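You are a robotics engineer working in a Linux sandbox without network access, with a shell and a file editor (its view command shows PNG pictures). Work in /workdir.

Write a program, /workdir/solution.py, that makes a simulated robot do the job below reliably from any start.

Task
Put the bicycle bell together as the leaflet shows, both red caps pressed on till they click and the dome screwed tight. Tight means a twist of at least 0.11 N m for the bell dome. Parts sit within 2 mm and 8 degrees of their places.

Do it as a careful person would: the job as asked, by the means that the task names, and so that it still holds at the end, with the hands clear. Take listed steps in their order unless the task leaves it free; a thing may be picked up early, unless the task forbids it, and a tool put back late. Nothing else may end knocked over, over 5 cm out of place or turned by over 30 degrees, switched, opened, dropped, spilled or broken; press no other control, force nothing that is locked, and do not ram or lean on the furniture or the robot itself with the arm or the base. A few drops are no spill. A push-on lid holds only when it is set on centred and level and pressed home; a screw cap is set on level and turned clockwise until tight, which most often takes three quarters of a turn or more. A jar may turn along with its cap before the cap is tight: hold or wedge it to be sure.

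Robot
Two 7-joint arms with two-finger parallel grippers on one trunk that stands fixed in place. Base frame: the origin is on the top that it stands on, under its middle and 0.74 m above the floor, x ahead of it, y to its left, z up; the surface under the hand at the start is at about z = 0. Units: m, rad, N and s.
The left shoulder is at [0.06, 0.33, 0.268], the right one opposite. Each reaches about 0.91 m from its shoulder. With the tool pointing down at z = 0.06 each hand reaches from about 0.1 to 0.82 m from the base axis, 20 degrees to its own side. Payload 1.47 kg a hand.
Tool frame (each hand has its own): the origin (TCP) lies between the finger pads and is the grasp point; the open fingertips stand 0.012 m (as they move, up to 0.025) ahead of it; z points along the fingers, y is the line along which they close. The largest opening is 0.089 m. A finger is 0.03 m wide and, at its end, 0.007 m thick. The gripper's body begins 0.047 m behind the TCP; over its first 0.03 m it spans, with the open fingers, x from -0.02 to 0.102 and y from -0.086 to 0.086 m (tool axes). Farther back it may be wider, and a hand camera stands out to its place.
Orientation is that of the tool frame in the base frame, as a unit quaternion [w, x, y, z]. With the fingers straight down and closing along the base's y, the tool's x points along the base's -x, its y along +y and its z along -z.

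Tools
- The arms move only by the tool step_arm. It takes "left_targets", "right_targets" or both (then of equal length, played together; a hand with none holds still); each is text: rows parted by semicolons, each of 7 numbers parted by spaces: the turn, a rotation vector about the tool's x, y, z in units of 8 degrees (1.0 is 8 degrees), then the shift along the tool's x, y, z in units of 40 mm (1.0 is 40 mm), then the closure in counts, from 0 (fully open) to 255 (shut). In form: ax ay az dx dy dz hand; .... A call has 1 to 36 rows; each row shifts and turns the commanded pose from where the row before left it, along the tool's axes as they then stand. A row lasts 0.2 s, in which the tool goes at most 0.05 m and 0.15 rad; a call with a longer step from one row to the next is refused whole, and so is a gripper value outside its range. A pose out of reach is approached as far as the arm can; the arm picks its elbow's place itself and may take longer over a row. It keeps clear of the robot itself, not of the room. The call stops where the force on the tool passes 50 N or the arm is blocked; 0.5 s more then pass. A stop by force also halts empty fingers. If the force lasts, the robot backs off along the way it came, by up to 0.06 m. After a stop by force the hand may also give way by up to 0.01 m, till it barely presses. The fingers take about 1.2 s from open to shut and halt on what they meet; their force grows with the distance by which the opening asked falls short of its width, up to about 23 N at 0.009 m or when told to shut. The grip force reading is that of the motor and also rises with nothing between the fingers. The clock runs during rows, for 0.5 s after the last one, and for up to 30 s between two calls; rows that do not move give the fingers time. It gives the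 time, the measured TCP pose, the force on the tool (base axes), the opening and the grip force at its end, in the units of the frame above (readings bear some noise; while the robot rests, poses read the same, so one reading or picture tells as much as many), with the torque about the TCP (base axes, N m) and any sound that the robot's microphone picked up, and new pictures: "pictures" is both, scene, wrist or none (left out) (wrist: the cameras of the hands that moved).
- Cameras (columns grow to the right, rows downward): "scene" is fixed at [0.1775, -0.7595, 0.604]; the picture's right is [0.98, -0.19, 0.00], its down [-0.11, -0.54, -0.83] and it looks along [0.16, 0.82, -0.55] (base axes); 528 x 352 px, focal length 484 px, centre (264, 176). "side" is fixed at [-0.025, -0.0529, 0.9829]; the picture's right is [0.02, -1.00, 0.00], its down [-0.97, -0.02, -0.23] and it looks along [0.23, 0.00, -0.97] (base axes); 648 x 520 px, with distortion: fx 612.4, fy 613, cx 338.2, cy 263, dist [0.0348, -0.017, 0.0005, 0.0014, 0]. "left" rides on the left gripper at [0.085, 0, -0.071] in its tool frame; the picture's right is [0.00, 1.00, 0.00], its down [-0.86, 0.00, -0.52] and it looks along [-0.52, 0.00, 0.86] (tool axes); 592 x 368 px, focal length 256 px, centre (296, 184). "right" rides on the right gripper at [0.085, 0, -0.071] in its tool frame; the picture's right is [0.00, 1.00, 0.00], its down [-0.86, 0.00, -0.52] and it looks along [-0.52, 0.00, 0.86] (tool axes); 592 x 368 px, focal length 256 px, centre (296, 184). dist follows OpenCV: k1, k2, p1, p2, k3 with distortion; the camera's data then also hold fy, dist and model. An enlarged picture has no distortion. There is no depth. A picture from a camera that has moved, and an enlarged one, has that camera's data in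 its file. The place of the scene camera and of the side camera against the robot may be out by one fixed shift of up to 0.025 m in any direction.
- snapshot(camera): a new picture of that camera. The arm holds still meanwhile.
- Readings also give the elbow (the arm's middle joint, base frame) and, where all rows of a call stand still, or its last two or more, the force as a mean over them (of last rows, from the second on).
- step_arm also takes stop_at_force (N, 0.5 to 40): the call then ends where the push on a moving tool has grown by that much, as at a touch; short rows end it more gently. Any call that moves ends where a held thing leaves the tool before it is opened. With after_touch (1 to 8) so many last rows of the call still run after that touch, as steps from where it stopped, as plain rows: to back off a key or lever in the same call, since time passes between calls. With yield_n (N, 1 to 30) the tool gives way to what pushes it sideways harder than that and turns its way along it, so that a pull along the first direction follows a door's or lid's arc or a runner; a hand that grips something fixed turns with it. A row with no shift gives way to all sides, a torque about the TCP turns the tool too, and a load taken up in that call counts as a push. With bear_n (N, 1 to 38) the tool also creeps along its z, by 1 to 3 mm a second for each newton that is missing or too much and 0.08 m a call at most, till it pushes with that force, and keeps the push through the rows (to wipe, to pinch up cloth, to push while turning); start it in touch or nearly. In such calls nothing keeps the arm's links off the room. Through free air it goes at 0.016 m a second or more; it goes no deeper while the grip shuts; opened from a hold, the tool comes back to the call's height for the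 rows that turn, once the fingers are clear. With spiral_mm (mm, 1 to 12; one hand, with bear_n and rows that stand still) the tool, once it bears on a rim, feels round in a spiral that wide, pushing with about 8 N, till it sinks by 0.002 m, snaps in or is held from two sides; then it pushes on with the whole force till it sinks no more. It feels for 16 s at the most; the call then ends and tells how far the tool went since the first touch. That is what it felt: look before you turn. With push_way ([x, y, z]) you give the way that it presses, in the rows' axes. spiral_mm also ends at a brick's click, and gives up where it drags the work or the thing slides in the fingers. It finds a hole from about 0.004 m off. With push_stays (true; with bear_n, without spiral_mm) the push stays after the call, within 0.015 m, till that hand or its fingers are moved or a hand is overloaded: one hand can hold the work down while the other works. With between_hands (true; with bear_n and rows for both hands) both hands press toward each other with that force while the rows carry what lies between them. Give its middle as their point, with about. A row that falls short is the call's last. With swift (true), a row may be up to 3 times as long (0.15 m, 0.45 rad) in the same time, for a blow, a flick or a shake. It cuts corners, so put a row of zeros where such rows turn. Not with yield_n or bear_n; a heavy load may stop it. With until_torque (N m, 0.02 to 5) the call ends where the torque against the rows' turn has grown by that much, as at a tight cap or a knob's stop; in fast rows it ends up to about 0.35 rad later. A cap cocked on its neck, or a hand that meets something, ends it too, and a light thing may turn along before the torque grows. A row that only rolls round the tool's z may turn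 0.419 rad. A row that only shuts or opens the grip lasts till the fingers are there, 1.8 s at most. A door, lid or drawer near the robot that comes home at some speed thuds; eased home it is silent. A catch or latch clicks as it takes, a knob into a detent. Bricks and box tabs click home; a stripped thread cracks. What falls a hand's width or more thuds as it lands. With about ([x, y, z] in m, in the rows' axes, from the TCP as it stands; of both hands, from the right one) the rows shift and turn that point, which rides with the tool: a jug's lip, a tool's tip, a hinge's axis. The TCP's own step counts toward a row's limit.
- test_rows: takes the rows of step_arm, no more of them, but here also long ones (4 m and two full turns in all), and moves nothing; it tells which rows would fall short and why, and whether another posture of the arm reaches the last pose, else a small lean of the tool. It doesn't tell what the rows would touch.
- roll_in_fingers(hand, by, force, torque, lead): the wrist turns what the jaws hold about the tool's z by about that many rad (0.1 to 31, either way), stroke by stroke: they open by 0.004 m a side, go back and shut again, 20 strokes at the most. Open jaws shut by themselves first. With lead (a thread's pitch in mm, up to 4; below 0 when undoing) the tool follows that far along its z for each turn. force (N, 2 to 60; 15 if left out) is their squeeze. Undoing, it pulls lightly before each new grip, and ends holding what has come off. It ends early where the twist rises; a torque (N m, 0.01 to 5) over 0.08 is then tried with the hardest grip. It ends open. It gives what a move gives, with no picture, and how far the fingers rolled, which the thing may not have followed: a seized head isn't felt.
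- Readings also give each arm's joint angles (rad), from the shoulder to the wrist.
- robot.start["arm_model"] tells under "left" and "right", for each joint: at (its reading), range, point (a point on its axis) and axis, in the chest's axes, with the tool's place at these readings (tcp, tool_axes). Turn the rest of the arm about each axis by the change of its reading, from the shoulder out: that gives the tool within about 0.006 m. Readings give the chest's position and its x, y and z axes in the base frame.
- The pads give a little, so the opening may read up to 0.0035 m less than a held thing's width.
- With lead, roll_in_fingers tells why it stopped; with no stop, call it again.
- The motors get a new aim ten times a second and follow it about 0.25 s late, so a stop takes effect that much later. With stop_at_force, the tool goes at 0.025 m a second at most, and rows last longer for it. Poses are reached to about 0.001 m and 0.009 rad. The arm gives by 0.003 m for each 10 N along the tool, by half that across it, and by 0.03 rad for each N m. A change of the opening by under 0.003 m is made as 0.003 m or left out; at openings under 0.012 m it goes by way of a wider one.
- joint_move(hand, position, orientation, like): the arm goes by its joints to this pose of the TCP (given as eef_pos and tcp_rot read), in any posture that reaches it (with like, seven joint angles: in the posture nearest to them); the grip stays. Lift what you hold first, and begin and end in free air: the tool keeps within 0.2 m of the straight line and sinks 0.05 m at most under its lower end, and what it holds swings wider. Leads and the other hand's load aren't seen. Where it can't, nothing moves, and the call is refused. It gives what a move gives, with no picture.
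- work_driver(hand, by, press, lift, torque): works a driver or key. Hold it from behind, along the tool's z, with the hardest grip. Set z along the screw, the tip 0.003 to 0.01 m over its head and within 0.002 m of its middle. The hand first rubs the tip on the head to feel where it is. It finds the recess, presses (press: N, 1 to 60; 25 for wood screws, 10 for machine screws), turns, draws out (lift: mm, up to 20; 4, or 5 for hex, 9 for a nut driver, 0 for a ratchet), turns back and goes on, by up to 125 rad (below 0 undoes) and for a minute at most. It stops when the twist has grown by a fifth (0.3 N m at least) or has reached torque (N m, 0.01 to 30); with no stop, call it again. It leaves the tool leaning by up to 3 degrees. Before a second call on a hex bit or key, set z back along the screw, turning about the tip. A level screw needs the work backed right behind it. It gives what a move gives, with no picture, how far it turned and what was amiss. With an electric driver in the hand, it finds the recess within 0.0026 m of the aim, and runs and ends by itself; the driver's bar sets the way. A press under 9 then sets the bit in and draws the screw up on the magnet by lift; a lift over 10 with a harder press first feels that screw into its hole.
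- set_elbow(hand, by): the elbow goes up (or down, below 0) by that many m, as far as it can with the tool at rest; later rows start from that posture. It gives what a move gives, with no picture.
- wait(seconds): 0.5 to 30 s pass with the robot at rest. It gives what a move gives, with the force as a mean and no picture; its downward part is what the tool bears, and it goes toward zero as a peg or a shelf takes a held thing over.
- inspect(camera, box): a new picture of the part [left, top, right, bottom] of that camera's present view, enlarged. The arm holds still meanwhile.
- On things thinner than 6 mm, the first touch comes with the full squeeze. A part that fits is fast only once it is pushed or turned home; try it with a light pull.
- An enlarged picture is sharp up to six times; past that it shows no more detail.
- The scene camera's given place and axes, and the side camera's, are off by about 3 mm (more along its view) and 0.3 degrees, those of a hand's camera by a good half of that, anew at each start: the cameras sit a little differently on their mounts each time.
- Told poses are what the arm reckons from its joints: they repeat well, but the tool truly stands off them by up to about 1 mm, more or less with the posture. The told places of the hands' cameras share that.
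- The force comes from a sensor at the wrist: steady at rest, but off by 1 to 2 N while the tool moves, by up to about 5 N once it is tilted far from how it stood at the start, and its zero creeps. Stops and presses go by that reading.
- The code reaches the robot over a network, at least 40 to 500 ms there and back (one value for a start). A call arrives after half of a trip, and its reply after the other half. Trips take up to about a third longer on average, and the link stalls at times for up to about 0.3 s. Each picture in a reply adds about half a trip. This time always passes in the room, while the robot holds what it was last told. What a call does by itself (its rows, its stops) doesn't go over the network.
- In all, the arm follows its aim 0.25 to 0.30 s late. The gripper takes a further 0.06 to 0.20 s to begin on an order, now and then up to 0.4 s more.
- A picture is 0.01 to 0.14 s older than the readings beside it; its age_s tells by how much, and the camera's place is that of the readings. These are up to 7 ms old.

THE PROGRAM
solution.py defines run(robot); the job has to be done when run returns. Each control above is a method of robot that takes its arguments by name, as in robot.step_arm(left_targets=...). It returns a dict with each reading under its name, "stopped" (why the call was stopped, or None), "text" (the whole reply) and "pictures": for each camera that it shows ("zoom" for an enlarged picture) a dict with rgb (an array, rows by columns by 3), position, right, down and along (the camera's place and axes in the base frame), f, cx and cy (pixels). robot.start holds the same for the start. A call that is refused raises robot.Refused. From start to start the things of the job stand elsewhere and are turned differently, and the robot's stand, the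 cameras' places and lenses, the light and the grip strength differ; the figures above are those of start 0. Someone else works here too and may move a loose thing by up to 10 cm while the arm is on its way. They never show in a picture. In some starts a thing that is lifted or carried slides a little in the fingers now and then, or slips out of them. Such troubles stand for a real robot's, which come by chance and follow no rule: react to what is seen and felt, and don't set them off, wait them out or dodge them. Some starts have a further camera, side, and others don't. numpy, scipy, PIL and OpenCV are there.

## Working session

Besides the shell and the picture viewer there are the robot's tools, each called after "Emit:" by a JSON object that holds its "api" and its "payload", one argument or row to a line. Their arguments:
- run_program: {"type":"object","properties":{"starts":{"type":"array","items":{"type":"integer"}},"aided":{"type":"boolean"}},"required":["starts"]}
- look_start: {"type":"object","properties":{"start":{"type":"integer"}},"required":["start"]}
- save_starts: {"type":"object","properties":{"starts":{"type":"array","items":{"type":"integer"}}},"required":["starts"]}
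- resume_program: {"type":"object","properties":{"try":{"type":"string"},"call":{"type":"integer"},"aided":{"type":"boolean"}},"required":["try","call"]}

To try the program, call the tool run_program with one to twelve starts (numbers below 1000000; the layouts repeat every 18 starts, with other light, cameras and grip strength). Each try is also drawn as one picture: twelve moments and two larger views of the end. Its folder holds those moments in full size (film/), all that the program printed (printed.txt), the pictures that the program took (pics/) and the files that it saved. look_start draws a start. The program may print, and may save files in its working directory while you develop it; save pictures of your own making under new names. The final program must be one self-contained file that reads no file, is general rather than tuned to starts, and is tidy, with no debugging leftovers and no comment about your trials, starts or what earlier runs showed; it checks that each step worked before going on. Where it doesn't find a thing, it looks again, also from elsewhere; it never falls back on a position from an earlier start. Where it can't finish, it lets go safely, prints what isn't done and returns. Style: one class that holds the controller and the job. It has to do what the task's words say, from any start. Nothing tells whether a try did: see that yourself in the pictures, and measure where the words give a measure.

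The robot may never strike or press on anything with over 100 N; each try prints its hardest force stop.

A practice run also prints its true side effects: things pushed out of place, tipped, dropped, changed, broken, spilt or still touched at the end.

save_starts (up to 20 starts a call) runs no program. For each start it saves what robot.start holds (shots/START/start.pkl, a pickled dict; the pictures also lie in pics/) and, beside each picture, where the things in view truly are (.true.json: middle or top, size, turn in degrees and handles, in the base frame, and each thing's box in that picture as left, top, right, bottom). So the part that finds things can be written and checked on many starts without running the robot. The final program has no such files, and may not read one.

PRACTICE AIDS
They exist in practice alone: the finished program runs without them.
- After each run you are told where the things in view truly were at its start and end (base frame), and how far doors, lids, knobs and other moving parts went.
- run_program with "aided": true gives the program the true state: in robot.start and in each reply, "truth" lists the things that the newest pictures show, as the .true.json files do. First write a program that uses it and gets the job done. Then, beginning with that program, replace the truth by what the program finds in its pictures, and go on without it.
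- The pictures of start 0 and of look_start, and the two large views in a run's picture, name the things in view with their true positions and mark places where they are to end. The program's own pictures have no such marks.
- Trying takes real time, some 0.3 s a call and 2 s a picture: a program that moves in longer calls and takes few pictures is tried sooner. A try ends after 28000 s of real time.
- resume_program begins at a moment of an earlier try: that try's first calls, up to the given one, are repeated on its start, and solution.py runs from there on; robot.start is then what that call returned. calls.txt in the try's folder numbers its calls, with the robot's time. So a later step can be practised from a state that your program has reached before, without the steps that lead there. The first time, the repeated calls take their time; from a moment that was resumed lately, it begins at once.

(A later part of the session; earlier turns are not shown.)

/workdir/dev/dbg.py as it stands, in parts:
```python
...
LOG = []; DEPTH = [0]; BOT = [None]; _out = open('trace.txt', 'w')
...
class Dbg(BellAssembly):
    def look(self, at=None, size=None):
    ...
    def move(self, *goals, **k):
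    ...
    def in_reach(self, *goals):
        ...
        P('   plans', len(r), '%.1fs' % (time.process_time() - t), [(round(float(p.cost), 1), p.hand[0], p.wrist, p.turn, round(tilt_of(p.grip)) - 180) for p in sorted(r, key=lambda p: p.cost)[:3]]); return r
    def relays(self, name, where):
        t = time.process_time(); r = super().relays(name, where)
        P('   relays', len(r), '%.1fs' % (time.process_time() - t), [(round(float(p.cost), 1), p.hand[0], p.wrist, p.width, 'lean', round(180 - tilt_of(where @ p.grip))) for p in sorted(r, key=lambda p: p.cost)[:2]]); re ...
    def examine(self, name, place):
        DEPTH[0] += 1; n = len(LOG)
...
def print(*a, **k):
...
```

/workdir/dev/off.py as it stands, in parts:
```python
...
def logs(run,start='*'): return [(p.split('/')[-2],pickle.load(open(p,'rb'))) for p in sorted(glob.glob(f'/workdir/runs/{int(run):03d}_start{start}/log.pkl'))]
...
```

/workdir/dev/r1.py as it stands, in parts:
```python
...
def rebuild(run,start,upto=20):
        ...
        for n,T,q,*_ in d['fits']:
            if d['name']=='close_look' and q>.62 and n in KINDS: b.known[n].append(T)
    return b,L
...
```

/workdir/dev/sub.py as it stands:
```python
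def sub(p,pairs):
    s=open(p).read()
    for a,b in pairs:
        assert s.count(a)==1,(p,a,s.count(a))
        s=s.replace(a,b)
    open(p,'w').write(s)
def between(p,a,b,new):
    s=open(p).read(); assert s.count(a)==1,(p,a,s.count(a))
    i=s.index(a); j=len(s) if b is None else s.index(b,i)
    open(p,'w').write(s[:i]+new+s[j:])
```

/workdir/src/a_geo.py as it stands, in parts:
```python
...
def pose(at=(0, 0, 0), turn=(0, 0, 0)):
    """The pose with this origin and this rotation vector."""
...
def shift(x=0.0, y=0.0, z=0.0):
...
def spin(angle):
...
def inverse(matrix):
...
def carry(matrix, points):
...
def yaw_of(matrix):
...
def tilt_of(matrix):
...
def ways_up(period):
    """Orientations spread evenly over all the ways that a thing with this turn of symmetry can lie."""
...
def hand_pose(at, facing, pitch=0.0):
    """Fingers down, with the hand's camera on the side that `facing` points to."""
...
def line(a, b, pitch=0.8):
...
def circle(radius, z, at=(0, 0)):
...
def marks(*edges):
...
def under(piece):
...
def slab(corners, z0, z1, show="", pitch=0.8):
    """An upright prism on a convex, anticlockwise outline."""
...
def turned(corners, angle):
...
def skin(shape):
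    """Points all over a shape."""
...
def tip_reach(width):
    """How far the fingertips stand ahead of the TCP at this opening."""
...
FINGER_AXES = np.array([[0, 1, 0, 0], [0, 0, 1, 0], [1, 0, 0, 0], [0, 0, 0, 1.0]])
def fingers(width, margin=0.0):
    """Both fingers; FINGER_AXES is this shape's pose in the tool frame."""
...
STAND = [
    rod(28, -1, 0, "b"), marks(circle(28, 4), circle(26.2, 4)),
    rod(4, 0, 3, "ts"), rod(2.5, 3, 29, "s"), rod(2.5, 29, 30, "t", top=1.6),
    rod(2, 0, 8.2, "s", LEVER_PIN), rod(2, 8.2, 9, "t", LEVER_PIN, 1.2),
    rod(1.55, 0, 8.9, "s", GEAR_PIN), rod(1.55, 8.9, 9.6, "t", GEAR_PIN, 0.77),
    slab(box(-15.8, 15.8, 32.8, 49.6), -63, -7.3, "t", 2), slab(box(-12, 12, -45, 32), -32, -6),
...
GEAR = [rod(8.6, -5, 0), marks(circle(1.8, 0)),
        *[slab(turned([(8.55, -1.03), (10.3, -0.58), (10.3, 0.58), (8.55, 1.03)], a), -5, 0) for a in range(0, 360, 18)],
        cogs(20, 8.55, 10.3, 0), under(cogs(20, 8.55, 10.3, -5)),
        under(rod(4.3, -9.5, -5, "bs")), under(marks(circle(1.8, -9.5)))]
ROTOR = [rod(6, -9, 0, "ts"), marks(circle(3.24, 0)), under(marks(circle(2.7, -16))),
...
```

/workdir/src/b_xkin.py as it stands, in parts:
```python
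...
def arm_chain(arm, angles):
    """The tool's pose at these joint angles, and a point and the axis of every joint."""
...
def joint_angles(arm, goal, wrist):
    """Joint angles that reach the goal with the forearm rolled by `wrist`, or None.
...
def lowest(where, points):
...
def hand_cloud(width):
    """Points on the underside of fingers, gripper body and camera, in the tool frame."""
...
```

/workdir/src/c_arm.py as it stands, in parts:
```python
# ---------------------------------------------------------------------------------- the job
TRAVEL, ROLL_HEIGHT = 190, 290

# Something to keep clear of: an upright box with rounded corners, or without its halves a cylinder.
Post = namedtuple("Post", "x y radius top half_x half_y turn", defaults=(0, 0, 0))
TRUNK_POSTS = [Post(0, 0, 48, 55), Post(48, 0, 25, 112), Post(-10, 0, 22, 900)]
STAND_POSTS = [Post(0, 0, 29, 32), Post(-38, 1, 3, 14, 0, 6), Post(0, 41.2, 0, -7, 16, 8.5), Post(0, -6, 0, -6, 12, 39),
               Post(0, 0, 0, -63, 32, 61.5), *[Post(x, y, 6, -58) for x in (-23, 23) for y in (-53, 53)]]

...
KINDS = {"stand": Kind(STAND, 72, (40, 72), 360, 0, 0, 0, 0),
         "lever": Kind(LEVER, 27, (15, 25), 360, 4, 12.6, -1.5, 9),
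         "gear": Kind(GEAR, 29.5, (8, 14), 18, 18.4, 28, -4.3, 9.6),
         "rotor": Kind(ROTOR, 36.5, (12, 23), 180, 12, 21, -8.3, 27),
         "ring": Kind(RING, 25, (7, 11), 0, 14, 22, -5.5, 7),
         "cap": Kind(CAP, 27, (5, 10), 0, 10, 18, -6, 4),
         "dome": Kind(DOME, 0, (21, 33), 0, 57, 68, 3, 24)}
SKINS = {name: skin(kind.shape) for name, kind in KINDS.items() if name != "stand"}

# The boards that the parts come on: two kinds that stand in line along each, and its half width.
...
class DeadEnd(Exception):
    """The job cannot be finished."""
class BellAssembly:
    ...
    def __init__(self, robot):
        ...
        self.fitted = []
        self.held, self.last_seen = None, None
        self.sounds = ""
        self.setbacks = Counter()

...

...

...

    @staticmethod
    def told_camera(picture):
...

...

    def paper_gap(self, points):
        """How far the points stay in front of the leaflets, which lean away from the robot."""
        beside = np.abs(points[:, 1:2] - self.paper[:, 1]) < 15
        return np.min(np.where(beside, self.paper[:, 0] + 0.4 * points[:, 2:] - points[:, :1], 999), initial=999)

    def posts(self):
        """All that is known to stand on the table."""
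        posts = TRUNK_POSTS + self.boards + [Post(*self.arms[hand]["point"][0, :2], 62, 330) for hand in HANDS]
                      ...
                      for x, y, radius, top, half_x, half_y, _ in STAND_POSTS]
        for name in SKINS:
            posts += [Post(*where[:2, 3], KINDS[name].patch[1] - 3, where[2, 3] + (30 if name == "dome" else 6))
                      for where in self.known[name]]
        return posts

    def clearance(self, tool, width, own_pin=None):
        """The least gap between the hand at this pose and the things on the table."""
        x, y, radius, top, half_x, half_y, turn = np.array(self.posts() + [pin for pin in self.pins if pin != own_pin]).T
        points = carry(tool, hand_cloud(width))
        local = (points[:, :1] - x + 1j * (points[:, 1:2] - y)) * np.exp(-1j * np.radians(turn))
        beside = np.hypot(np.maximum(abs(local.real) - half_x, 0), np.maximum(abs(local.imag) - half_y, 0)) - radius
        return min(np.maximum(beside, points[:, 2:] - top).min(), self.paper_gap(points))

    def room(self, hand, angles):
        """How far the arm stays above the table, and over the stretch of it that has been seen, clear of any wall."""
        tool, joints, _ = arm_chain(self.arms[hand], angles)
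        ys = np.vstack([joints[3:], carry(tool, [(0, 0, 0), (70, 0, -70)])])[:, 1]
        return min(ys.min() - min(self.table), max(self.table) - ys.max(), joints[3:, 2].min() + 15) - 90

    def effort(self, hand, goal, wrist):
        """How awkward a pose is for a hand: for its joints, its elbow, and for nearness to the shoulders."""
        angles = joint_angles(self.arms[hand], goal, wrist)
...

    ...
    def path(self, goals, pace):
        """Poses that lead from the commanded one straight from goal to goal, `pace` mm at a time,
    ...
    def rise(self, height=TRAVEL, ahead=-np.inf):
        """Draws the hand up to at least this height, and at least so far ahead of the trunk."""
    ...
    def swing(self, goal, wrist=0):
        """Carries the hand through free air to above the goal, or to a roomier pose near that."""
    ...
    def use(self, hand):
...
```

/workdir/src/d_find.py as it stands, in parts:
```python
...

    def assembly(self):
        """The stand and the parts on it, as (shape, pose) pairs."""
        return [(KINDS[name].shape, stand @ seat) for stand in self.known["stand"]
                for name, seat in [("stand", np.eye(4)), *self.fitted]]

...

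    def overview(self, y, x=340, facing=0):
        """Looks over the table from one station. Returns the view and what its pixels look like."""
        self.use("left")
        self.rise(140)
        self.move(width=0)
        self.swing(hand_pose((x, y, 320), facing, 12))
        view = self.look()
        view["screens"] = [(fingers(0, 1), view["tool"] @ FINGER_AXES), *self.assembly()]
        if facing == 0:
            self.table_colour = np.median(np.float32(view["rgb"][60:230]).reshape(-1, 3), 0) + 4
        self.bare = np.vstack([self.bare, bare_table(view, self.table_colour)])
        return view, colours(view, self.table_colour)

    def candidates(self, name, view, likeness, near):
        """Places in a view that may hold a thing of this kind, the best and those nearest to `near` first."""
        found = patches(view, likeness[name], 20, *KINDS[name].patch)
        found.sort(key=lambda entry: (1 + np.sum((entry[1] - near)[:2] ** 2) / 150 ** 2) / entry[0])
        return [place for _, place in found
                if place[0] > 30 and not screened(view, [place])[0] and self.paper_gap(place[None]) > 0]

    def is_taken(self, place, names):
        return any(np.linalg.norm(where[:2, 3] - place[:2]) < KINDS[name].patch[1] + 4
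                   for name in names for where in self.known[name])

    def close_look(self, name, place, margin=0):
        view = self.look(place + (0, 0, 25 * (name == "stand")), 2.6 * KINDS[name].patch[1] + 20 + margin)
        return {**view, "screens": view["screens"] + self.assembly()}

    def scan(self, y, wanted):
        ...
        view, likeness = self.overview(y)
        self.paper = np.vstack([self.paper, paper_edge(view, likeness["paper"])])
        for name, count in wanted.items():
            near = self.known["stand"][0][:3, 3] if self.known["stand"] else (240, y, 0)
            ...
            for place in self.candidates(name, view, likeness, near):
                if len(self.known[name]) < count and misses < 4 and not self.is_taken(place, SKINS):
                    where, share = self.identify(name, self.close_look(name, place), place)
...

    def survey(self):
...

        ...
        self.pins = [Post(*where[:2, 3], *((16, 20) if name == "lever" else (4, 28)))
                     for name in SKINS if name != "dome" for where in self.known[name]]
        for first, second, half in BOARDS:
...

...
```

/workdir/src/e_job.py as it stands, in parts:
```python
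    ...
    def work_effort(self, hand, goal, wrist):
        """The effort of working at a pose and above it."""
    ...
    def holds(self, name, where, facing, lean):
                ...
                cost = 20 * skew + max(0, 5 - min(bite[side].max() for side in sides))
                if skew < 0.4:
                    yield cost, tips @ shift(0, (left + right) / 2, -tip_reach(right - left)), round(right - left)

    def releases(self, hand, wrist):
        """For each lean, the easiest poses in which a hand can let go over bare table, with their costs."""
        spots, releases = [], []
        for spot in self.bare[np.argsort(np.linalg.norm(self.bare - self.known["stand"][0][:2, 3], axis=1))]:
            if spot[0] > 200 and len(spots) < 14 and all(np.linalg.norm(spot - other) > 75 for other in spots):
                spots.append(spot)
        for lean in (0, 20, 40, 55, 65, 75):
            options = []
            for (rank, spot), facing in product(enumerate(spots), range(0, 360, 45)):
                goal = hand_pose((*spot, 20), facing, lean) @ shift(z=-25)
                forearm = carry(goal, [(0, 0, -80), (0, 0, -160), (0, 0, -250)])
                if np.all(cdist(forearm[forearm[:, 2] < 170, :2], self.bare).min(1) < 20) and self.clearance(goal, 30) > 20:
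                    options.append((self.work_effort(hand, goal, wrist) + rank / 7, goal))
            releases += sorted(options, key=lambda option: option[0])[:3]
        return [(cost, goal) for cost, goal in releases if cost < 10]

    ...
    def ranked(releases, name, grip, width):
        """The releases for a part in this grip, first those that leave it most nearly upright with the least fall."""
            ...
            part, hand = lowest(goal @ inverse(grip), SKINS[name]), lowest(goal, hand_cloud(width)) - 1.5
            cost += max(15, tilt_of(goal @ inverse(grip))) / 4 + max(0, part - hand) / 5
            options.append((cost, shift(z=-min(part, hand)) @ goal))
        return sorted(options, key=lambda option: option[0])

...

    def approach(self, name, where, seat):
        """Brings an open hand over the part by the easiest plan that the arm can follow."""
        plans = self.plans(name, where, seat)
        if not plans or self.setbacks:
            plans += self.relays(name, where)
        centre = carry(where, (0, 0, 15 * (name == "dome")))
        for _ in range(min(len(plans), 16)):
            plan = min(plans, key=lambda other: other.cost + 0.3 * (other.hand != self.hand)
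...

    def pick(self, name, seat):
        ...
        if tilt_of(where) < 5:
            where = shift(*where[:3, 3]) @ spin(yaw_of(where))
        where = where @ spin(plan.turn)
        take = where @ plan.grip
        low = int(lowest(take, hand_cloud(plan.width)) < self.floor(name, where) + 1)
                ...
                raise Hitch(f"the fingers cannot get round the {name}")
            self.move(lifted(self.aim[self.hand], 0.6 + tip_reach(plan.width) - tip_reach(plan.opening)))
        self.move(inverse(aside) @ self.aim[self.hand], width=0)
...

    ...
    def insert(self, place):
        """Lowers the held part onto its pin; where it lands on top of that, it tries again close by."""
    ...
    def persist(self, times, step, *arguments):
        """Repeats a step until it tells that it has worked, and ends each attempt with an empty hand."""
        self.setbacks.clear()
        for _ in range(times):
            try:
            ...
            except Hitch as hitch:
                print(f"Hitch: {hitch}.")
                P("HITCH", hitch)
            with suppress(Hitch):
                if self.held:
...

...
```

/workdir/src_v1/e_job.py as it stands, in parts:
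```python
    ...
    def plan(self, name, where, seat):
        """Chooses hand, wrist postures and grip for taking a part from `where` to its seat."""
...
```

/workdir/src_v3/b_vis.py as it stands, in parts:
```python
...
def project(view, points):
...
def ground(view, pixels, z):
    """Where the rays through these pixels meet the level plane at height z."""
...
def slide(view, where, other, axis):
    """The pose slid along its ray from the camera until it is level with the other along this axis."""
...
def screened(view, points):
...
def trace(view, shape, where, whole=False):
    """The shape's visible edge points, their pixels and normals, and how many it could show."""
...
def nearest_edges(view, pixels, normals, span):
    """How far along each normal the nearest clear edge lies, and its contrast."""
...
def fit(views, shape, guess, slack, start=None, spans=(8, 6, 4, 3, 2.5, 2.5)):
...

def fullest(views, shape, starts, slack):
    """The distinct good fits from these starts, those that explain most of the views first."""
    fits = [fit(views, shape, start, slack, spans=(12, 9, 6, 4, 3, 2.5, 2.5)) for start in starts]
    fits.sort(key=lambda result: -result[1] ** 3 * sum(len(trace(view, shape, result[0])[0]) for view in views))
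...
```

```bash
cd /workdir/dev; cat > r2.py <<'E'
from r1 import *
b,L=rebuild(31,402)
for i,px in ((123,(410,68)),(123,(408,92)),(124,(290,54)),(125,(320,50))): print(i,L[i]['camera'][:3,3],ground(mk(L[i]),px,0))
ims=[]
for i,d in enumerate(L[:20]):
    if d['name']=='overview':
        v=mk(d); print(i,d['camera'][:3,3]); im=v['rgb'].copy(); lk=colours(v,b.table_colour)['paper']
        for u in project(v,np.column_stack([paper_edge(v,lk),np.zeros(len(paper_edge(v,lk)))])): cv2.circle(im,tuple(u.astype(int).tolist()),1,(0,255,0),-1)
        ims.append(im)
cv2.imwrite('/workdir/v/a.png',np.hstack(ims[:2])[:200,:,::-1])
E
python3 r2.py
```

```text
123 [407.03 113.63 401.84] [446.37 -50.71   0.  ]
123 [407.03 113.63 401.84] [413.93 -52.57   0.  ]
124 [407.03 113.83 401.84] [445.36 -53.28   0.  ]
125 [407.53  13.93 401.54] [446.03 -50.3    0.  ]
4 [406.83 198.54 401.94]
```

View /workdir/v/a.png

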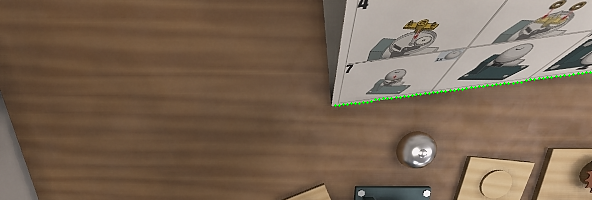

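```bash
cd /workdir; python3 - <<'E'
import sys; sys.path.insert(0,'dev')
from sub import *
sub('src/a_geo.py',[('''        *[slab(turned([(8.55, -1.03), (10.3, -0.58), (10.3, 0.58), (8.55, 1.03)], a), -5, 0) for a in range(0, 360, 18)],
''','''        *[slab(turned([(8.55, -1.03), (10.3, -0.58), (10.3, 0.58), (8.55, 1.03)], a), -5, 0) for a in range(0, 360, 18)],
        under(marks(*[line((*tip, -5), (*tip, 0)) for a in range(0, 360, 18) for tip in turned([(10.3, 0)], a)])),
''')])
between('src/b_vis.py','\n\ndef fullest(',None,'''
def support(view, shape, where):
    """The share of a shape's edges that a view shows, in the direction in which it shows fewest."""
    _, pixels, normals, _ = trace(view, shape, where)
    offset, contrast = nearest_edges(view, pixels, normals, 2.5)
    weights = (normals @ carry(spin(0), [spin(angle)[:3, 0] for angle in range(0, 180, 15)])[:, :2].T) ** 4
    return np.min(((contrast > 0.16) & (np.abs(offset) < 1.3)) @ weights / weights.sum(0))


def fullest(views, shape, starts, slack):
    """The distinct good fits from these starts, those that explain most of the views first."""
    fits = [fit(views, shape, start, slack, spans=(12, 9, 6, 4, 3, 2.5, 2.5)) for start in starts]
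    fits.sort(key=lambda result: -result[1] ** 3 * sum(len(trace(view, shape, result[0])[0]) for view in views))
    distinct = []
    for where, share in fits:
        if (share > 0.55 and all(np.abs(where - other)[:3, :3].max() > 0.2 for other in distinct)
                and min(support(view, shape, where) for view in views) > 0.45):
            distinct.append(where)
    return distinct

''')
sub('src/b_vis.py',[('''    weights = (normals @ carry(spin(0), [spin(angle)[:3, 0] for angle in range(0, 180, 15)])[:, :2].T) ** 4
''','''    weights = (normals @ np.array([spin(angle)[:2, 0] for angle in range(0, 180, 15)]).T) ** 4
''')])
E
cat > dev/r3.py <<'E'
from r1 import *
for name,L in logs(31):
    out=[]
    for i,d in enumerate(L):
        for n,T,q,*_ in d['fits']:
            if d['name']=='close_look' and q==0 and n in SKINS and len(out)<44:
                v=mk(d)
                if len(trace(v,KINDS[n].shape,T)[0])>10: out.append(f'{i}{n[0]}:{support(v,KINDS[n].shape,T):.2f}'.replace('0.','.'))
    print(name[-3:],*out)
E
cd dev; python3 r3.py
```

```text
400 38l:.53 39l:.57 41l:.57 43l:.64 45l:.56 47l:.65 49l:.45 51l:.65 53l:.59 55l:.68 57l:.58 59l:.67 61l:.52 63l:.65 65l:.57 67l:.65 77l:.60 78l:.60 80l:.58 82l:.63 84l:.57 86l:.68 88l:.55 90l:.61 92l:.58 94l:.63 96l:.54 98l:.61 100l:.57 102l:.63 104l:.56 106l:.68 108l:.58 110l:.67 112l:.55 114l:.68 116l:.55 118l:.67 120l:.58 122l:.68 124l:.55 126l:.63 128l:.57 130l:.64
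401 19l:.44 20l:.19 24l:.68 25l:.70 26l:.67 32l:.82 33l:.77 38l:.63 39l:.80 43l:.74 44l:.79 61g:.00 62g:.00 66g:.00 67g:.01 71g:.00 72g:.01 76g:.01 77g:.02 81g:.01 82g:.00 86g:.00 87g:.01 89g:.00 90g:.00 92g:.01 93g:.01 97g:.02 98g:.01 100g:.00 101g:.00 105g:.01 106g:.00 108g:.00 109g:.00 110g:.02 114g:.00 115g:.00 117g:.00 118g:.01 122g:.00 123g:.01 127g:.00 128g:.00
402 29l:.81 30l:.69 34l:.70 35l:.83 39l:.92 40l:.74 44l:.69 45l:.82 49l:.64 50l:.82 56l:.74 57l:.62 62l:.57 63l:.53 67l:.56 68l:.57 72l:.58 73l:.59 77l:.77 78l:.73 91g:.92 93g:.91 98g:.95 100g:.95 113r:.86 115r:.89 124r:.67 125r:.63 127r:.60 128r:.62 130r:.61 131r:.48 135r:.58 136r:.57 138r:.61 139r:.62 141r:.55 142r:.50 146r:.64 147r:.62 149r:.62 150r:.67 154r:.58 155r:.64
403 31l:.72 32l:.54 36l:.68 37l:.89 63l:.54 64l:.69 73l:.63 74l:.64 81l:.60 82l:.63 86l:.63 87l:.08 88l:.66 92l:.75 93l:.75 111r:.82 112r:.79 113r:.87
404 29l:.79 31l:.71 44l:.71 45l:.61 49l:.67 50l:.73 54l:.78 55l:.74 85l:.75 86l:.72 92l:.74 93l:.68 107g:.78 109g:.80 114g:.69 116g:.78 120g:.53 122g:.57 126g:.66 128g:.60 132g:.69 133g:.62 137g:.03 138g:.04 140g:.13 141g:.03 143g:.11 144g:.03 146g:.09 147g:.05 149g:.14 150g:.03 152g:.14 153g:.01 155g:.08 156g:.05 157g:.15 159g:.11 160g:.02 162g:.10 163g:.05 165g:.13 166g:.02 168g:.09
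405 31l:.49 32l:.49 36l:.69 37l:.74 41l:.74 42l:.75 47l:.81 48l:.82 52l:.72 53l:.83 78g:.69 79g:.61 83g:.66 84g:.62 88g:.64 89g:.63 93g:.68 94g:.62 98g:.69 99g:.65 103g:.61 104g:.59 108g:.69 109g:.67 120g:.74 121g:.77 131g:.12 133g:.17 135g:.10 137g:.09 139g:.11 141g:.16 143g:.11 145g:.10 147g:.10 149g:.13 151g:.05 153g:.13 155g:.06 157g:.08 159g:.12 161g:.13 163g:.09 165g:.07
```

```bash
cd /workdir; python3 - <<'E'
import sys; sys.path.insert(0,'dev')
from sub import *
sub('src/b_vis.py',[('for view in views) > 0.45):','for view in views) > 0.35):')])
p='src/c_arm.py'
sub(p,[('TRAVEL, ROLL_HEIGHT = 190, 290\n','TRAVEL, ROLL_HEIGHT = 190, 290  # heights for moves in free air\nTABLE_DEPTH, BOARD_TOP = 650, 8.7\n'),
('''STAND_POSTS = [Post(0, 0, 29, 32), Post(-38, 1, 3, 14, 0, 6), Post(0, 41.2, 0, -7, 16, 8.5), Post(0, -6, 0, -6, 12, 39),
''','''STAND_POSTS = [Post(0, 0, 29, 1), Post(0, 41.2, 0, -7, 16, 8.5), Post(0, -6, 0, -6, 12, 39),
'''),
('''        self.held, self.last_seen = None, None
''','''        self.held, self.last_seen, self.letdowns = None, None, []
'''),
('''    def paper_gap(self, points):
        """How far the points stay in front of the leaflets, which lean away from the robot."""
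        beside = np.abs(points[:, 1:2] - self.paper[:, 1]) < 15
        return np.min(np.where(beside, self.paper[:, 0] + 0.4 * points[:, 2:] - points[:, :1], 999), initial=999)
''','''    def paper_gap(self, points, radius=0):
        """How far balls round the points stay in front of the leaflets, which lean away from the robot."""
        beside = np.abs(points[:, 1:2] - self.paper[:, 1]) < radius + 15
        return np.min(self.paper[:, 0] + 0.4 * points[:, 2:] - points[:, :1] - radius, where=beside, initial=999)
'''),
('''        for name in SKINS:
            posts += [Post(*where[:2, 3], KINDS[name].patch[1] - 3, where[2, 3] + (30 if name == "dome" else 6))
                      for where in self.known[name]]
        return posts

    def clearance(self, tool, width, own_pin=None):
        """The least gap between the hand at this pose and the things on the table."""
        x, y, radius, top, half_x, half_y, turn = np.array(self.posts() + [pin for pin in self.pins if pin != own_pin]).T
        points = carry(tool, hand_cloud(width))
        local = (points[:, :1] - x + 1j * (points[:, 1:2] - y)) * np.exp(-1j * np.radians(turn))
        beside = np.hypot(np.maximum(abs(local.real) - half_x, 0), np.maximum(abs(local.imag) - half_y, 0)) - radius
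        return min(np.maximum(beside, points[:, 2:] - top).min(), self.paper_gap(points))
''','''        for name in SKINS:
            posts += [Post(*where[:2, 3], KINDS[name].patch[1] - 3, where[2, 3] + (30 if name == "dome" else 6))
                      for where in self.known[name]]
        return posts

    def clearance(self, tool, width, own_pin=None):
        """The least gap between the hand at this pose and the things on the table."""
        x, y, radius, top, half_x, half_y, turn = np.array(self.posts() + [pin for pin in self.pins if pin != own_pin]).T
        points = carry(tool, hand_cloud(width))
        local = (points[:, :1] - x + 1j * (points[:, 1:2] - y)) * np.exp(-1j * np.radians(turn))
        beside = np.hypot(np.maximum(abs(local.real) - half_x, 0), np.maximum(abs(local.imag) - half_y, 0)) - radius
        bell = [cdist(points, carry(where, SPARSE[id(shape)])).min() - 3 for shape, where in self.assembly()]
        return min(np.maximum(beside, points[:, 2:] - top).min(), self.paper_gap(points), *bell)
'''),
])
between(p,'    def room(self','    def effort','''    def room(self, hand, angles):
        """How far the arm stays clear of the table, of the leaflets and of any wall at the table's ends."""
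        tool, joints, _ = arm_chain(self.arms[hand], angles)
        x, y, _ = np.vstack([joints[3:], carry(tool, [(0, 0, 0), (70, 0, -70)])]).T
        walls = min(y.min() - min(self.table), max(self.table) - y.max(), TABLE_DEPTH - x.max()) - 90
        return min(walls, joints[3:, 2].min() - 75, self.paper_gap(np.vstack([joints[5], carry(tool, (0, 0, -150))]), 50))

''')
E
grep -n "assembly()" src/*.py; cd dev; python3 - <<'E'
from k1 import *
print({k:len(v) for k,v in SKINS.items()}, len(skin(STAND)), (skin(STAND)[:,2]>0).sum(), len(hand_cloud(20)))
E
```

```text
src/c_arm.py:158:        bell = [cdist(points, carry(where, SPARSE[id(shape)])).min() - 3 for shape, where in self.assembly()]
src/d_find.py:46:        view["screens"] = [(fingers(0, 1), view["tool"] @ FINGER_AXES), *self.assembly()]
src/d_find.py:65:        return {**view, "screens": view["screens"] + self.assembly()}
src/d_find.py:73:            view, misses = {**view, "screens": view["screens"][:1] + self.assembly()}, 0
src/e_job.py:232:        views = [{**view, "screens": view["screens"] + self.assembly()[1:]} for view in views]
src/e_job.py:243:        view = {**view, "screens": view["screens"] + [pair for pair in self.assembly() if pair[0] is not shape]}
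src/e_job.py:334:            view = crisp(view) if name == "dome" else {**view, "screens": view["screens"] + self.assembly()[1:]}
{'lever': 522, 'gear': 514, 'rotor': 530, 'ring': 180, 'cap': 141, 'dome': 1450} 696 382 534
```

```bash
cd /workdir; python3 - <<'E'
import sys; sys.path.insert(0,'dev')
from sub import *
p='src/c_arm.py'
sub(p,[('''        bell = [cdist(points, carry(where, SPARSE[id(shape)])).min() - 3 for shape, where in self.assembly()]
        return min(np.maximum(beside, points[:, 2:] - top).min(), self.paper_gap(points), *bell)
''','''        gap = min(np.maximum(beside, points[:, 2:] - top).min(), self.paper_gap(points))
        for name, where in self.built():
            spots = carry(where, SKINS[name][::5])
            gap = min(gap, np.maximum(cdist(points[:, :2], spots[:, :2]) - 3.5, points[:, 2:] - spots[:, 2]).min())
        return gap
'''),
('''SKINS = {name: skin(kind.shape) for name, kind in KINDS.items() if name != "stand"}
''','''SKINS = {name: skin(kind.shape) for name, kind in KINDS.items()}
PARTS = [name for name in KINDS if name != "stand"]
'''),
('''        for name in SKINS:
            posts +=''','''        for name in PARTS:
            posts +='''),
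('''    def posts(self):
''','''    def built(self):
        """The stand and the parts on it, as (name, pose) pairs."""
        return [(name, stand @ seat) for stand in self.known["stand"] for name, seat in [("stand", np.eye(4)), *self.fitted]]

    def posts(self):
''')])
p='src/d_find.py'
between(p,'    def assembly(self):','    @staticmethod','''    def assembly(self):
        return [(KINDS[name].shape, where) for name, where in self.built()]

''')
between(p,'    def overview(self','    def is_taken','''    def overview(self, y, x=340, facing=0):
        """Looks over the table from one station, or from as near to it as the hand gets.
        Returns the view and what its pixels look like."""
        self.use("left")
        self.rise(140)
        self.move(width=0)
        y = np.clip(y, -320, max(self.table) - 180)
        if not self.swing(hand_pose((x, y, 320), facing, 12)):
            self.swing(hand_pose((300, y, 320), 0, 12))
        view = self.look()
        view["screens"] = [(fingers(0, 1), view["tool"] @ FINGER_AXES)]
        if facing == 0:
            self.table_colour = np.median(np.float32(view["rgb"][60:230]).reshape(-1, 3), 0) + 4
        likeness = colours(view, self.table_colour)
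        self.bare = np.vstack([self.bare, bare_table(view, self.table_colour)])
        if facing == 0:
            self.paper = np.vstack([self.paper[np.abs(self.paper[:, 1] - y) > 150], paper_edge(view, likeness["paper"])])
        return view, likeness

    def candidates(self, name, view, likeness, near, z=20):
        """Places at this height that may hold a thing of this kind, the best and those nearest to `near` first."""
        found = patches(view, likeness[name], z, *KINDS[name].patch)
        found.sort(key=lambda entry: (1 + np.sum((entry[1] - near)[:2] ** 2) / 150 ** 2) / entry[0])
        view = {**view, "screens": view["screens"] + self.assembly()}
        return [place for _, place in found
                if place[0] > 30 and not screened(view, [place])[0] and self.paper_gap(place[None]) > 0]

''')
sub(p,[('''        self.paper = np.vstack([self.paper, paper_edge(view, likeness["paper"])])
''',''),
('''            view, misses = {**view, "screens": view["screens"][:1] + self.assembly()}, 0
''','''            misses = 0
'''),
('not self.is_taken(place, SKINS)','not self.is_taken(place, PARTS)'),
('for name in SKINS if name != "dome"','for name in PARTS if name != "dome"')])
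between(p,'    def examine(self',None,'''    def settle(self, name, view, where):
        """A part's pose slid along its ray from the camera onto the table or a board, if it is about that low."""
        height = lowest(where, SKINS[name]) - self.known["stand"][0][2, 3] + KINDS["stand"].rest
        gap = height - BOARD_TOP * (height > BOARD_TOP / 2)
        return slide(view, where, shift(z=-gap) @ where, (0, 0, 1)) if height < BOARD_TOP + 3 else where

    def examine(self, name, place):
        """The pose of a part that may lie any way up near a place, from two views; None if it is not there."""
        kind, station = KINDS[name], self.aim[self.hand]
        middle = (SKINS[name].min(0) + SKINS[name].max(0)) / 2
        prepare = crisp if name == "dome" else dict
        slack = (10, 10, 10, 15, 15, 15 if kind.period else 0.1)
        first = prepare(self.close_look(name, place))
        guesses = [shift(*place) @ way_up @ shift(*-middle) for way_up in ways_up(kind.period)]
        fits = fullest([first], kind.shape, search(first, kind.shape, guesses, 10, 120), slack)[:12]
        beyond = 100 * np.sign(carry(inverse(station), place)[1])
        for aside in (station @ shift(y=-beyond), station @ shift(y=beyond)):
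            if fits and self.effort(self.hand, aside, 0) < 10 and self.in_reach(aside) and self.move(aside):
                views = [prepare(self.close_look(name, fits[0][:3, 3], 25)), first]
                crossed = [cross_sight(views, kind.shape, [where], 20, slack)[0] for where in fits]
                for where in fullest(views, kind.shape, crossed, slack):
                    alike = name == "ring" and tilt_of(where) > 90
                    return self.settle(name, first, where @ pose(2 * middle, (180, 0, 0)) if alike else where)
        return None

    def is_new(self, name, place):
        """Whether a place holds no known part of this kind, nor has been tried in vain several times."""
        fitted = [where[:2, 3] for other, where in self.built() if other == name]
        tried = np.linalg.norm(np.reshape(self.letdowns + 4 * fitted, (-1, 2)) - place[:2], axis=1) < 8
        return tried.sum() < 4 and not self.is_taken(place, [name])

    def find(self, name, near):
        """Looks from several sides for one more part of this kind, on the table and on the bell."""
        x, y, stand = np.clip(near[0], 230, 340), near[1], self.known["stand"][0][:3, 3]
        for station in ((y + 90,), (y - 90,), (y, x, -90), (y, x, 90), (y + 250,), (y - 250,), (y + 450,), (y - 450,)):
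            view, likeness = self.overview(*station)
            on_bell = [place for place in self.candidates(name, view, likeness, stand, stand[2] + 25)
                       if np.hypot(*(place - stand)[:2]) < 40 and self.is_new(name, place)]
            on_table = [place for place in self.candidates(name, view, likeness, near) if self.is_new(name, place)]
            for place in on_table[:2] + on_bell[:1] + on_table[2:4]:
                where = self.examine(name, place)
                if where is not None and self.is_new(name, where[:3, 3]):
                    self.known[name].insert(0, where)
                    return
        raise DeadEnd(f"the {name} is not to be seen where a hand can get at it")

''')
p='src/e_job.py'
sub(p,[('if skew < 0.4:','if skew < 1.2:'),
('''        spots, releases = [], []
        for spot in self.bare[np.argsort(np.linalg.norm(self.bare - self.known["stand"][0][:2, 3], axis=1))]:
            if spot[0] > 200 and len(spots) < 14 and all(np.linalg.norm(spot - other) > 75 for other in spots):
                spots.append(spot)
''','''        bare = np.unique(np.round(self.bare / 21), axis=0) * 21
        hemmed = 8 * (1 - (cdist(bare, bare) < 100).sum(1) / 70) + np.abs(bare[:, 0] - 310) / 40
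        spots, releases = [], []
        for cost, *spot in sorted(zip(hemmed, *bare.T)):
            if 190 < spot[0] < 420 and len(spots) < 12 and all(np.linalg.norm(spot - other) > 70 for _, other in spots):
                spots.append((cost, np.array(spot)))
'''),
('for (rank, spot), facing in product(enumerate(spots), range(0, 360, 45)):','for (cost, spot), facing in product(spots, range(0, 360, 45)):'),
('''cdist(forearm[forearm[:, 2] < 170, :2], self.bare).min(1) < 20)''','''cdist(forearm[forearm[:, 2] < 140, :2], bare).min(1) < 30)'''),
('self.work_effort(hand, goal, wrist) + rank / 7, goal','cost + self.work_effort(hand, goal, wrist), goal'),
('in releases if cost < 10]','in releases if cost < 20]'),
('''            cost += max(15, tilt_of(goal @ inverse(grip))) / 4 + max(0, part - hand) / 5
''','''            tilt = tilt_of(goal @ inverse(grip))
            cost += max(15, tilt) / 4 + np.clip(tilt - 70, 0, 30) / 3 + max(0, part - hand) / 5
'''),
('''            where = shift(*where[:3, 3]) @ spin(yaw_of(where))
        where = where @ spin(plan.turn)
''','''            where = shift(*where[:3, 3]) @ spin(yaw_of(where))
        where = self.settle(name, views[1], where) @ spin(plan.turn)
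'''),
('0.6 + tip_reach(plan.width) - tip_reach(plan.opening)','tip_reach(plan.width) - tip_reach(plan.opening) - 0.5'),
('''                print(f"Hitch: {hitch}.")
''','''                print(f"Hitch: {hitch}.")
                self.letdowns.append(self.last_seen[:2])
'''),
('''        self.setbacks.clear()
''','''        self.setbacks, self.letdowns = Counter(), []
''')])
sub('dev/dbg.py',[('''    def relays(self, name, where):
''','''    def approach(self, name, where, seat):
        import copy
        LOG[-1]['state'] = copy.deepcopy({'args': (name, where, seat), **{k: getattr(self, k) for k in ('known', 'table', 'paper', 'bare', 'pins', 'boards', 'fitted', 'hand', 'setbacks')}})
        for k in ('pins', 'boards'): LOG[-1]['state'][k] = [tuple(p) for p in LOG[-1]['state'][k]]
        return super().approach(name, where, seat)
    def relays(self, name, where):
''')])
E
cat > dev/r4.py <<'E'
from r1 import *
import time
for s,i,name in ((402,124,'rotor'),(400,38,'lever'),(405,78,'gear'),(404,120,'gear'),(403,63,'lever')):
    b,L=rebuild(31,s); T=L[i]['fits'][-1][1]; b.known[name]=[]; b.known['lever']=[]
    if s==402: b.paper=b.paper+(29,0)
    T=b.settle(name,mk(L[i]),T); t=time.time(); r=sorted(b.relays(name,T),key=lambda p:p.cost); print(s,name,len(r),'%.0fs'%(time.time()-t))
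    for p in r[:2]:
        c,g=b.ranked(b.releases(p.hand,p.wrist),name,p.grip,p.width)[0]; e=g@inverse(p.grip)
        print('   ',round(p.cost,1),p.hand,p.wrist,p.width,'lean',round(180-tilt_of(T@p.grip)),round(180-tilt_of(g)),'at',g[:3,3].round(),round(yaw_of(g)),'tilt',round(tilt_of(T)),round(tilt_of(e)),'fall',round(lowest(e,SKINS[name])),joint_angles(b.arms[p.hand],g,p.wrist).round())
E
cd dev; python3 r4.py
```

```text
402 rotor 647 34s
    20.6 right 0 41 lean 0 55 at [315. 442.  28.] 90 tilt 89 34 fall 0 [ 48.  74.  38.  71.   0.  -7. -46.]
    21.5 right 0 41 lean 0 55 at [315. 442.  31.] 90 tilt 89 34 fall 0 [ 48.  74.  38.  72.   0.  -7. -46.]Traceback (most recent call last):
  File "/workdir/dev/r4.py", line 6, in <module>
    T=b.settle(name,mk(L[i]),T); t=time.time(); r=sorted(b.relays(name,T),key=lambda p:p.cost); print(s,name,len(r),'%.0fs'%(time.time()-t))
  File "src", line 989, in settle
IndexError: list index out of range
```

```bash
cd /workdir; ls; wc -l src/*.py dev/dbg.py; cat dev/mk2.sh; cat dev/dbg.py
```

```text
dev
pics
runs
shots
solution.py
src
src_v1
src_v2
src_v3
start0
trace.txt
v
  244 src/a_geo.py
  158 src/b_vis.py
   75 src/b_wsee.py
   70 src/b_xkin.py
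  332 src/c_arm.py
  153 src/d_find.py
  442 src/e_job.py
  114 dev/dbg.py
 1588 total
#!/bin/bash
cd /workdir; cat src/[a-y]_*.py "$@" > solution.py

# ======================= development only
import re, pickle, os, sys, traceback, time
np.set_printoptions(precision=2, suppress=True, linewidth=200)
LOG = []; DEPTH = [0]; BOT = [None]; _out = open('trace.txt', 'w')
def P(*a): print(*a, file=_out, flush=True)
def vec(T): return np.r_[T[:3, 3], turn_of(T)]
def _name(shape):
    return next((k for k, v in KINDS.items() if v.shape is shape), 'fingers' if shape is None else 'other')
def _wrapfit(f, multi):
    def g(views, shape, *a, **k):
        DEPTH[0] += 1
        try: r = f(views, shape, *a, **k)
        finally: DEPTH[0] -= 1
        if DEPTH[0] == 0:
            vs = views if multi else [views]
            guess = a[0] if f.__name__ == 'fit' else a[0][0]
            P(f'   {f.__name__} {_name(shape)} v{[v["id"] for v in vs]} at', r[0][:3, 3], 'yaw %.1f tilt %.1f q %.2f' % (yaw_of(r[0]), tilt_of(r[0]), r[1]), 'd', vec(inverse(guess) @ r[0]))
            for v in vs:
                LOG[v['id']]['fits'].append((_name(shape), r[0], r[1], np.float32(trace(v, v.get('shape', shape), r[0])[1]), [(_name(s), T) for s, T in v['screens']]))
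        return r
    return g
fit = _wrapfit(fit, True); sight = _wrapfit(sight, False); cross_sight = _wrapfit(cross_sight, True)
class Dbg(BellAssembly):
    def look(self, at=None, size=None):
        v = super().look(at, size); v['id'] = len(LOG)
        LOG.append({**{k: v[k] for k in ('rgb', 'f', 'centre', 'camera', 'tool')}, 'w': self.width(), 'hand': self.hand, 'mount': self.mount[self.hand], 'fits': [], 'name': sys._getframe(1).f_code.co_name})
        return v
    def _say(self, what, goal, ok):
        h = self.hand; s = self.state
        t = s['text']; snd = ' '.join(l for l in t.split('\n') if not any(l.startswith(p) for p in ('time_s', 'left_', 'right_', 'chest', 'head')) and l.strip())
        P(f"{s['time_s']:.0f} {what} {h[0]}", goal[:3, 3].round(1), '%.0f' % yaw_of(goal), 'err', (inverse(goal) @ self.tool())[:3, 3].round(1), 'F', (self.force() @ goal[:3, :3]).round(1), 'Tz %.2f w %.1f' % (s[h + '_torque'][2], self.width()),
          *([np.degrees(s[h + '_joint angles']).round().astype(int)] if what == 'swing' or not ok else []), '' if ok else 'FAIL', re.sub(r'(left|right) joints allow.*?\]|stops so far: \d+, the hardest at \d+ N$', '', snd.strip()).replace('the force on the tool changed by as much as was asked', 'touch').replace("; the commanded pose now lies on the row's line, as far along as the tool got", '')[:500])
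    def move(self, *goals, **k):
        if getattr(self, 'pending', None) is not None and self.held and self.held.plan.direct and not getattr(self, 'watch', None) and k.get('pace') == 20:
            self.pending -= 1
            if self.pending < 0:
                self.pending = None; self.drops -= 1; path = self.path(goals, 20); path = path[1:1 + int(RNG.integers(1, len(path)))]
                self.move(*path, pace=21); name, self.held, self.last_seen = self.held.name, None, self.tool()[:3, 3]
                self.move(width=self.width() + 8); P('DROPPED', name, self.tool()[:3, 3].round()); raise Hitch('test drop')
        if getattr(self, 'watch', None) and not goals and 'width' in k:
            n, w = self.watch; T = self.tool() @ w; P('RELEASE', n, T[:3, 3].round(), 'lean', round(180 - tilt_of(self.tool())), 'tilt', round(tilt_of(T)), 'fall', round(lowest(T, SKINS[n])))
        g = goals[-1] if goals else self.aim[self.hand]
        ok = super().move(*goals, **k); self._say('spiral' if 'spiral_mm' in k else 'move', g, ok); return ok
    def joint_move(self, *route):
        t = self.state['time_s']; WHY[0] = 'own'; ok = super().joint_move(*route); goal = arm_chain(self.arms[self.hand], route[-1])[0]
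        if t != self.state['time_s']: self._say('swing', goal, ok)
        if not ok: P('   refused', self.hand, goal[:3, 3].round(), round(yaw_of(goal)), route[-1].round(), len(route), WHY[0])
        return ok
    def call(self, control, **a):
        r = super().call(control, **a)
        if 'heard' in r['text'] and control not in ('step_arm', 'joint_move'): P('   HEARD in', control, [l for l in r['text'].splitlines() if 'heard' in l])
        return r
    def in_reach(self, *goals):
        ok = super().in_reach(*goals)
        if not ok: P('   no reach', self.hand, self.wrist(), goals[-1][:3, 3].round(), round(yaw_of(goals[-1])))
        return ok
    def plans(self, name, *a):
        t = time.process_time(); r = super().plans(name, *a)
        P('   plans', len(r), '%.1fs' % (time.process_time() - t), [(round(float(p.cost), 1), p.hand[0], p.wrist, p.turn, round(tilt_of(p.grip)) - 180) for p in sorted(r, key=lambda p: p.cost)[:3]]); return r
    def approach(self, name, where, seat):
        import copy
        LOG[-1]['state'] = copy.deepcopy({'args': (name, where, seat), **{k: getattr(self, k) for k in ('known', 'table', 'paper', 'bare', 'pins', 'boards', 'fitted', 'hand', 'setbacks')}})
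        for k in ('pins', 'boards'): LOG[-1]['state'][k] = [tuple(p) for p in LOG[-1]['state'][k]]
        return super().approach(name, where, seat)
    def relays(self, name, where):
        t = time.process_time(); r = super().relays(name, where)
        P('   relays', len(r), '%.1fs' % (time.process_time() - t), [(round(float(p.cost), 1), p.hand[0], p.wrist, p.width, 'lean', round(180 - tilt_of(where @ p.grip))) for p in sorted(r, key=lambda p: p.cost)[:2]]); return r
    def examine(self, name, place):
        DEPTH[0] += 1; n = len(LOG)
        try: r = super().examine(name, place)
        finally: DEPTH[0] -= 1
        P('   EXAMINE', name, place.round(), f'v{n}-{len(LOG) - 1}', *(['none'] if r is None else [r[:3, 3], 'yaw %.0f tilt %.0f low %.1f' % (yaw_of(r), tilt_of(r), lowest(r, SKINS[name]))]))
        if r is not None:
            for d in LOG[n:]:
                v = {**d, 'screens': [], 'soft': cv2.GaussianBlur(np.sqrt(np.float32(d['rgb']) + 4), (0, 0), 1)}
                d['fits'].append((name, r, 0, np.float32(trace(v, KINDS[name].shape, r)[1]), []))
        return r
    def set_down(self):
        n, w, p = self.held
        P('== SETDOWN', n, 'w', p.width); self.watch = (n, w)
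        try: return super().set_down()
        finally: self.watch = None
    def persist(self, times, step, *a):
        self.drops = DROP.get(a[0], 0) if step.__name__ == 'fit_part' else 0
        if not self.drops: return super().persist(times, step, *a)
        ok = super().persist(times + 6 * self.drops, step, *a)
        if a[0] == LAST: raise DeadEnd('test over')
        return ok
    def pick(self, name, *a):
        self.pending = int(RNG.random() < NEAR) if self.drops > 0 else None
        P('== pick', name); return super().pick(name, *a)
    def place(self, name, *a):
        P('== place', name, vec(self.held.where)); return super().place(name, *a)
WHY = ['']
class Proxy:
    def __init__(self, r): self._r = r
    def __getattr__(self, k): return getattr(self._r, k)
    def joint_move(self, **k):
        try: return self._r.joint_move(**k)
        except self._r.Refused as e:
            WHY[0] = str(e)[:150]; raise
DROP = {'lever': 2, 'gear': 2, 'rotor': 2}; LAST = 'rotor'; NEAR = 0.4
def run(robot):
    global RNG
    RNG = np.random.default_rng(int(np.asarray(robot.start['pictures']['left']['rgb']).sum()))
    try:
        Dbg(Proxy(robot)).run()
    except Exception:
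        P(traceback.format_exc()); print(traceback.format_exc().splitlines()[-1])
    pickle.dump(LOG, open('log.pkl', 'wb'))
_print = print
def print(*a, **k):
    if 'file' in k or not str(a[0]).startswith('Hitch'): _print(*a, **k)
```

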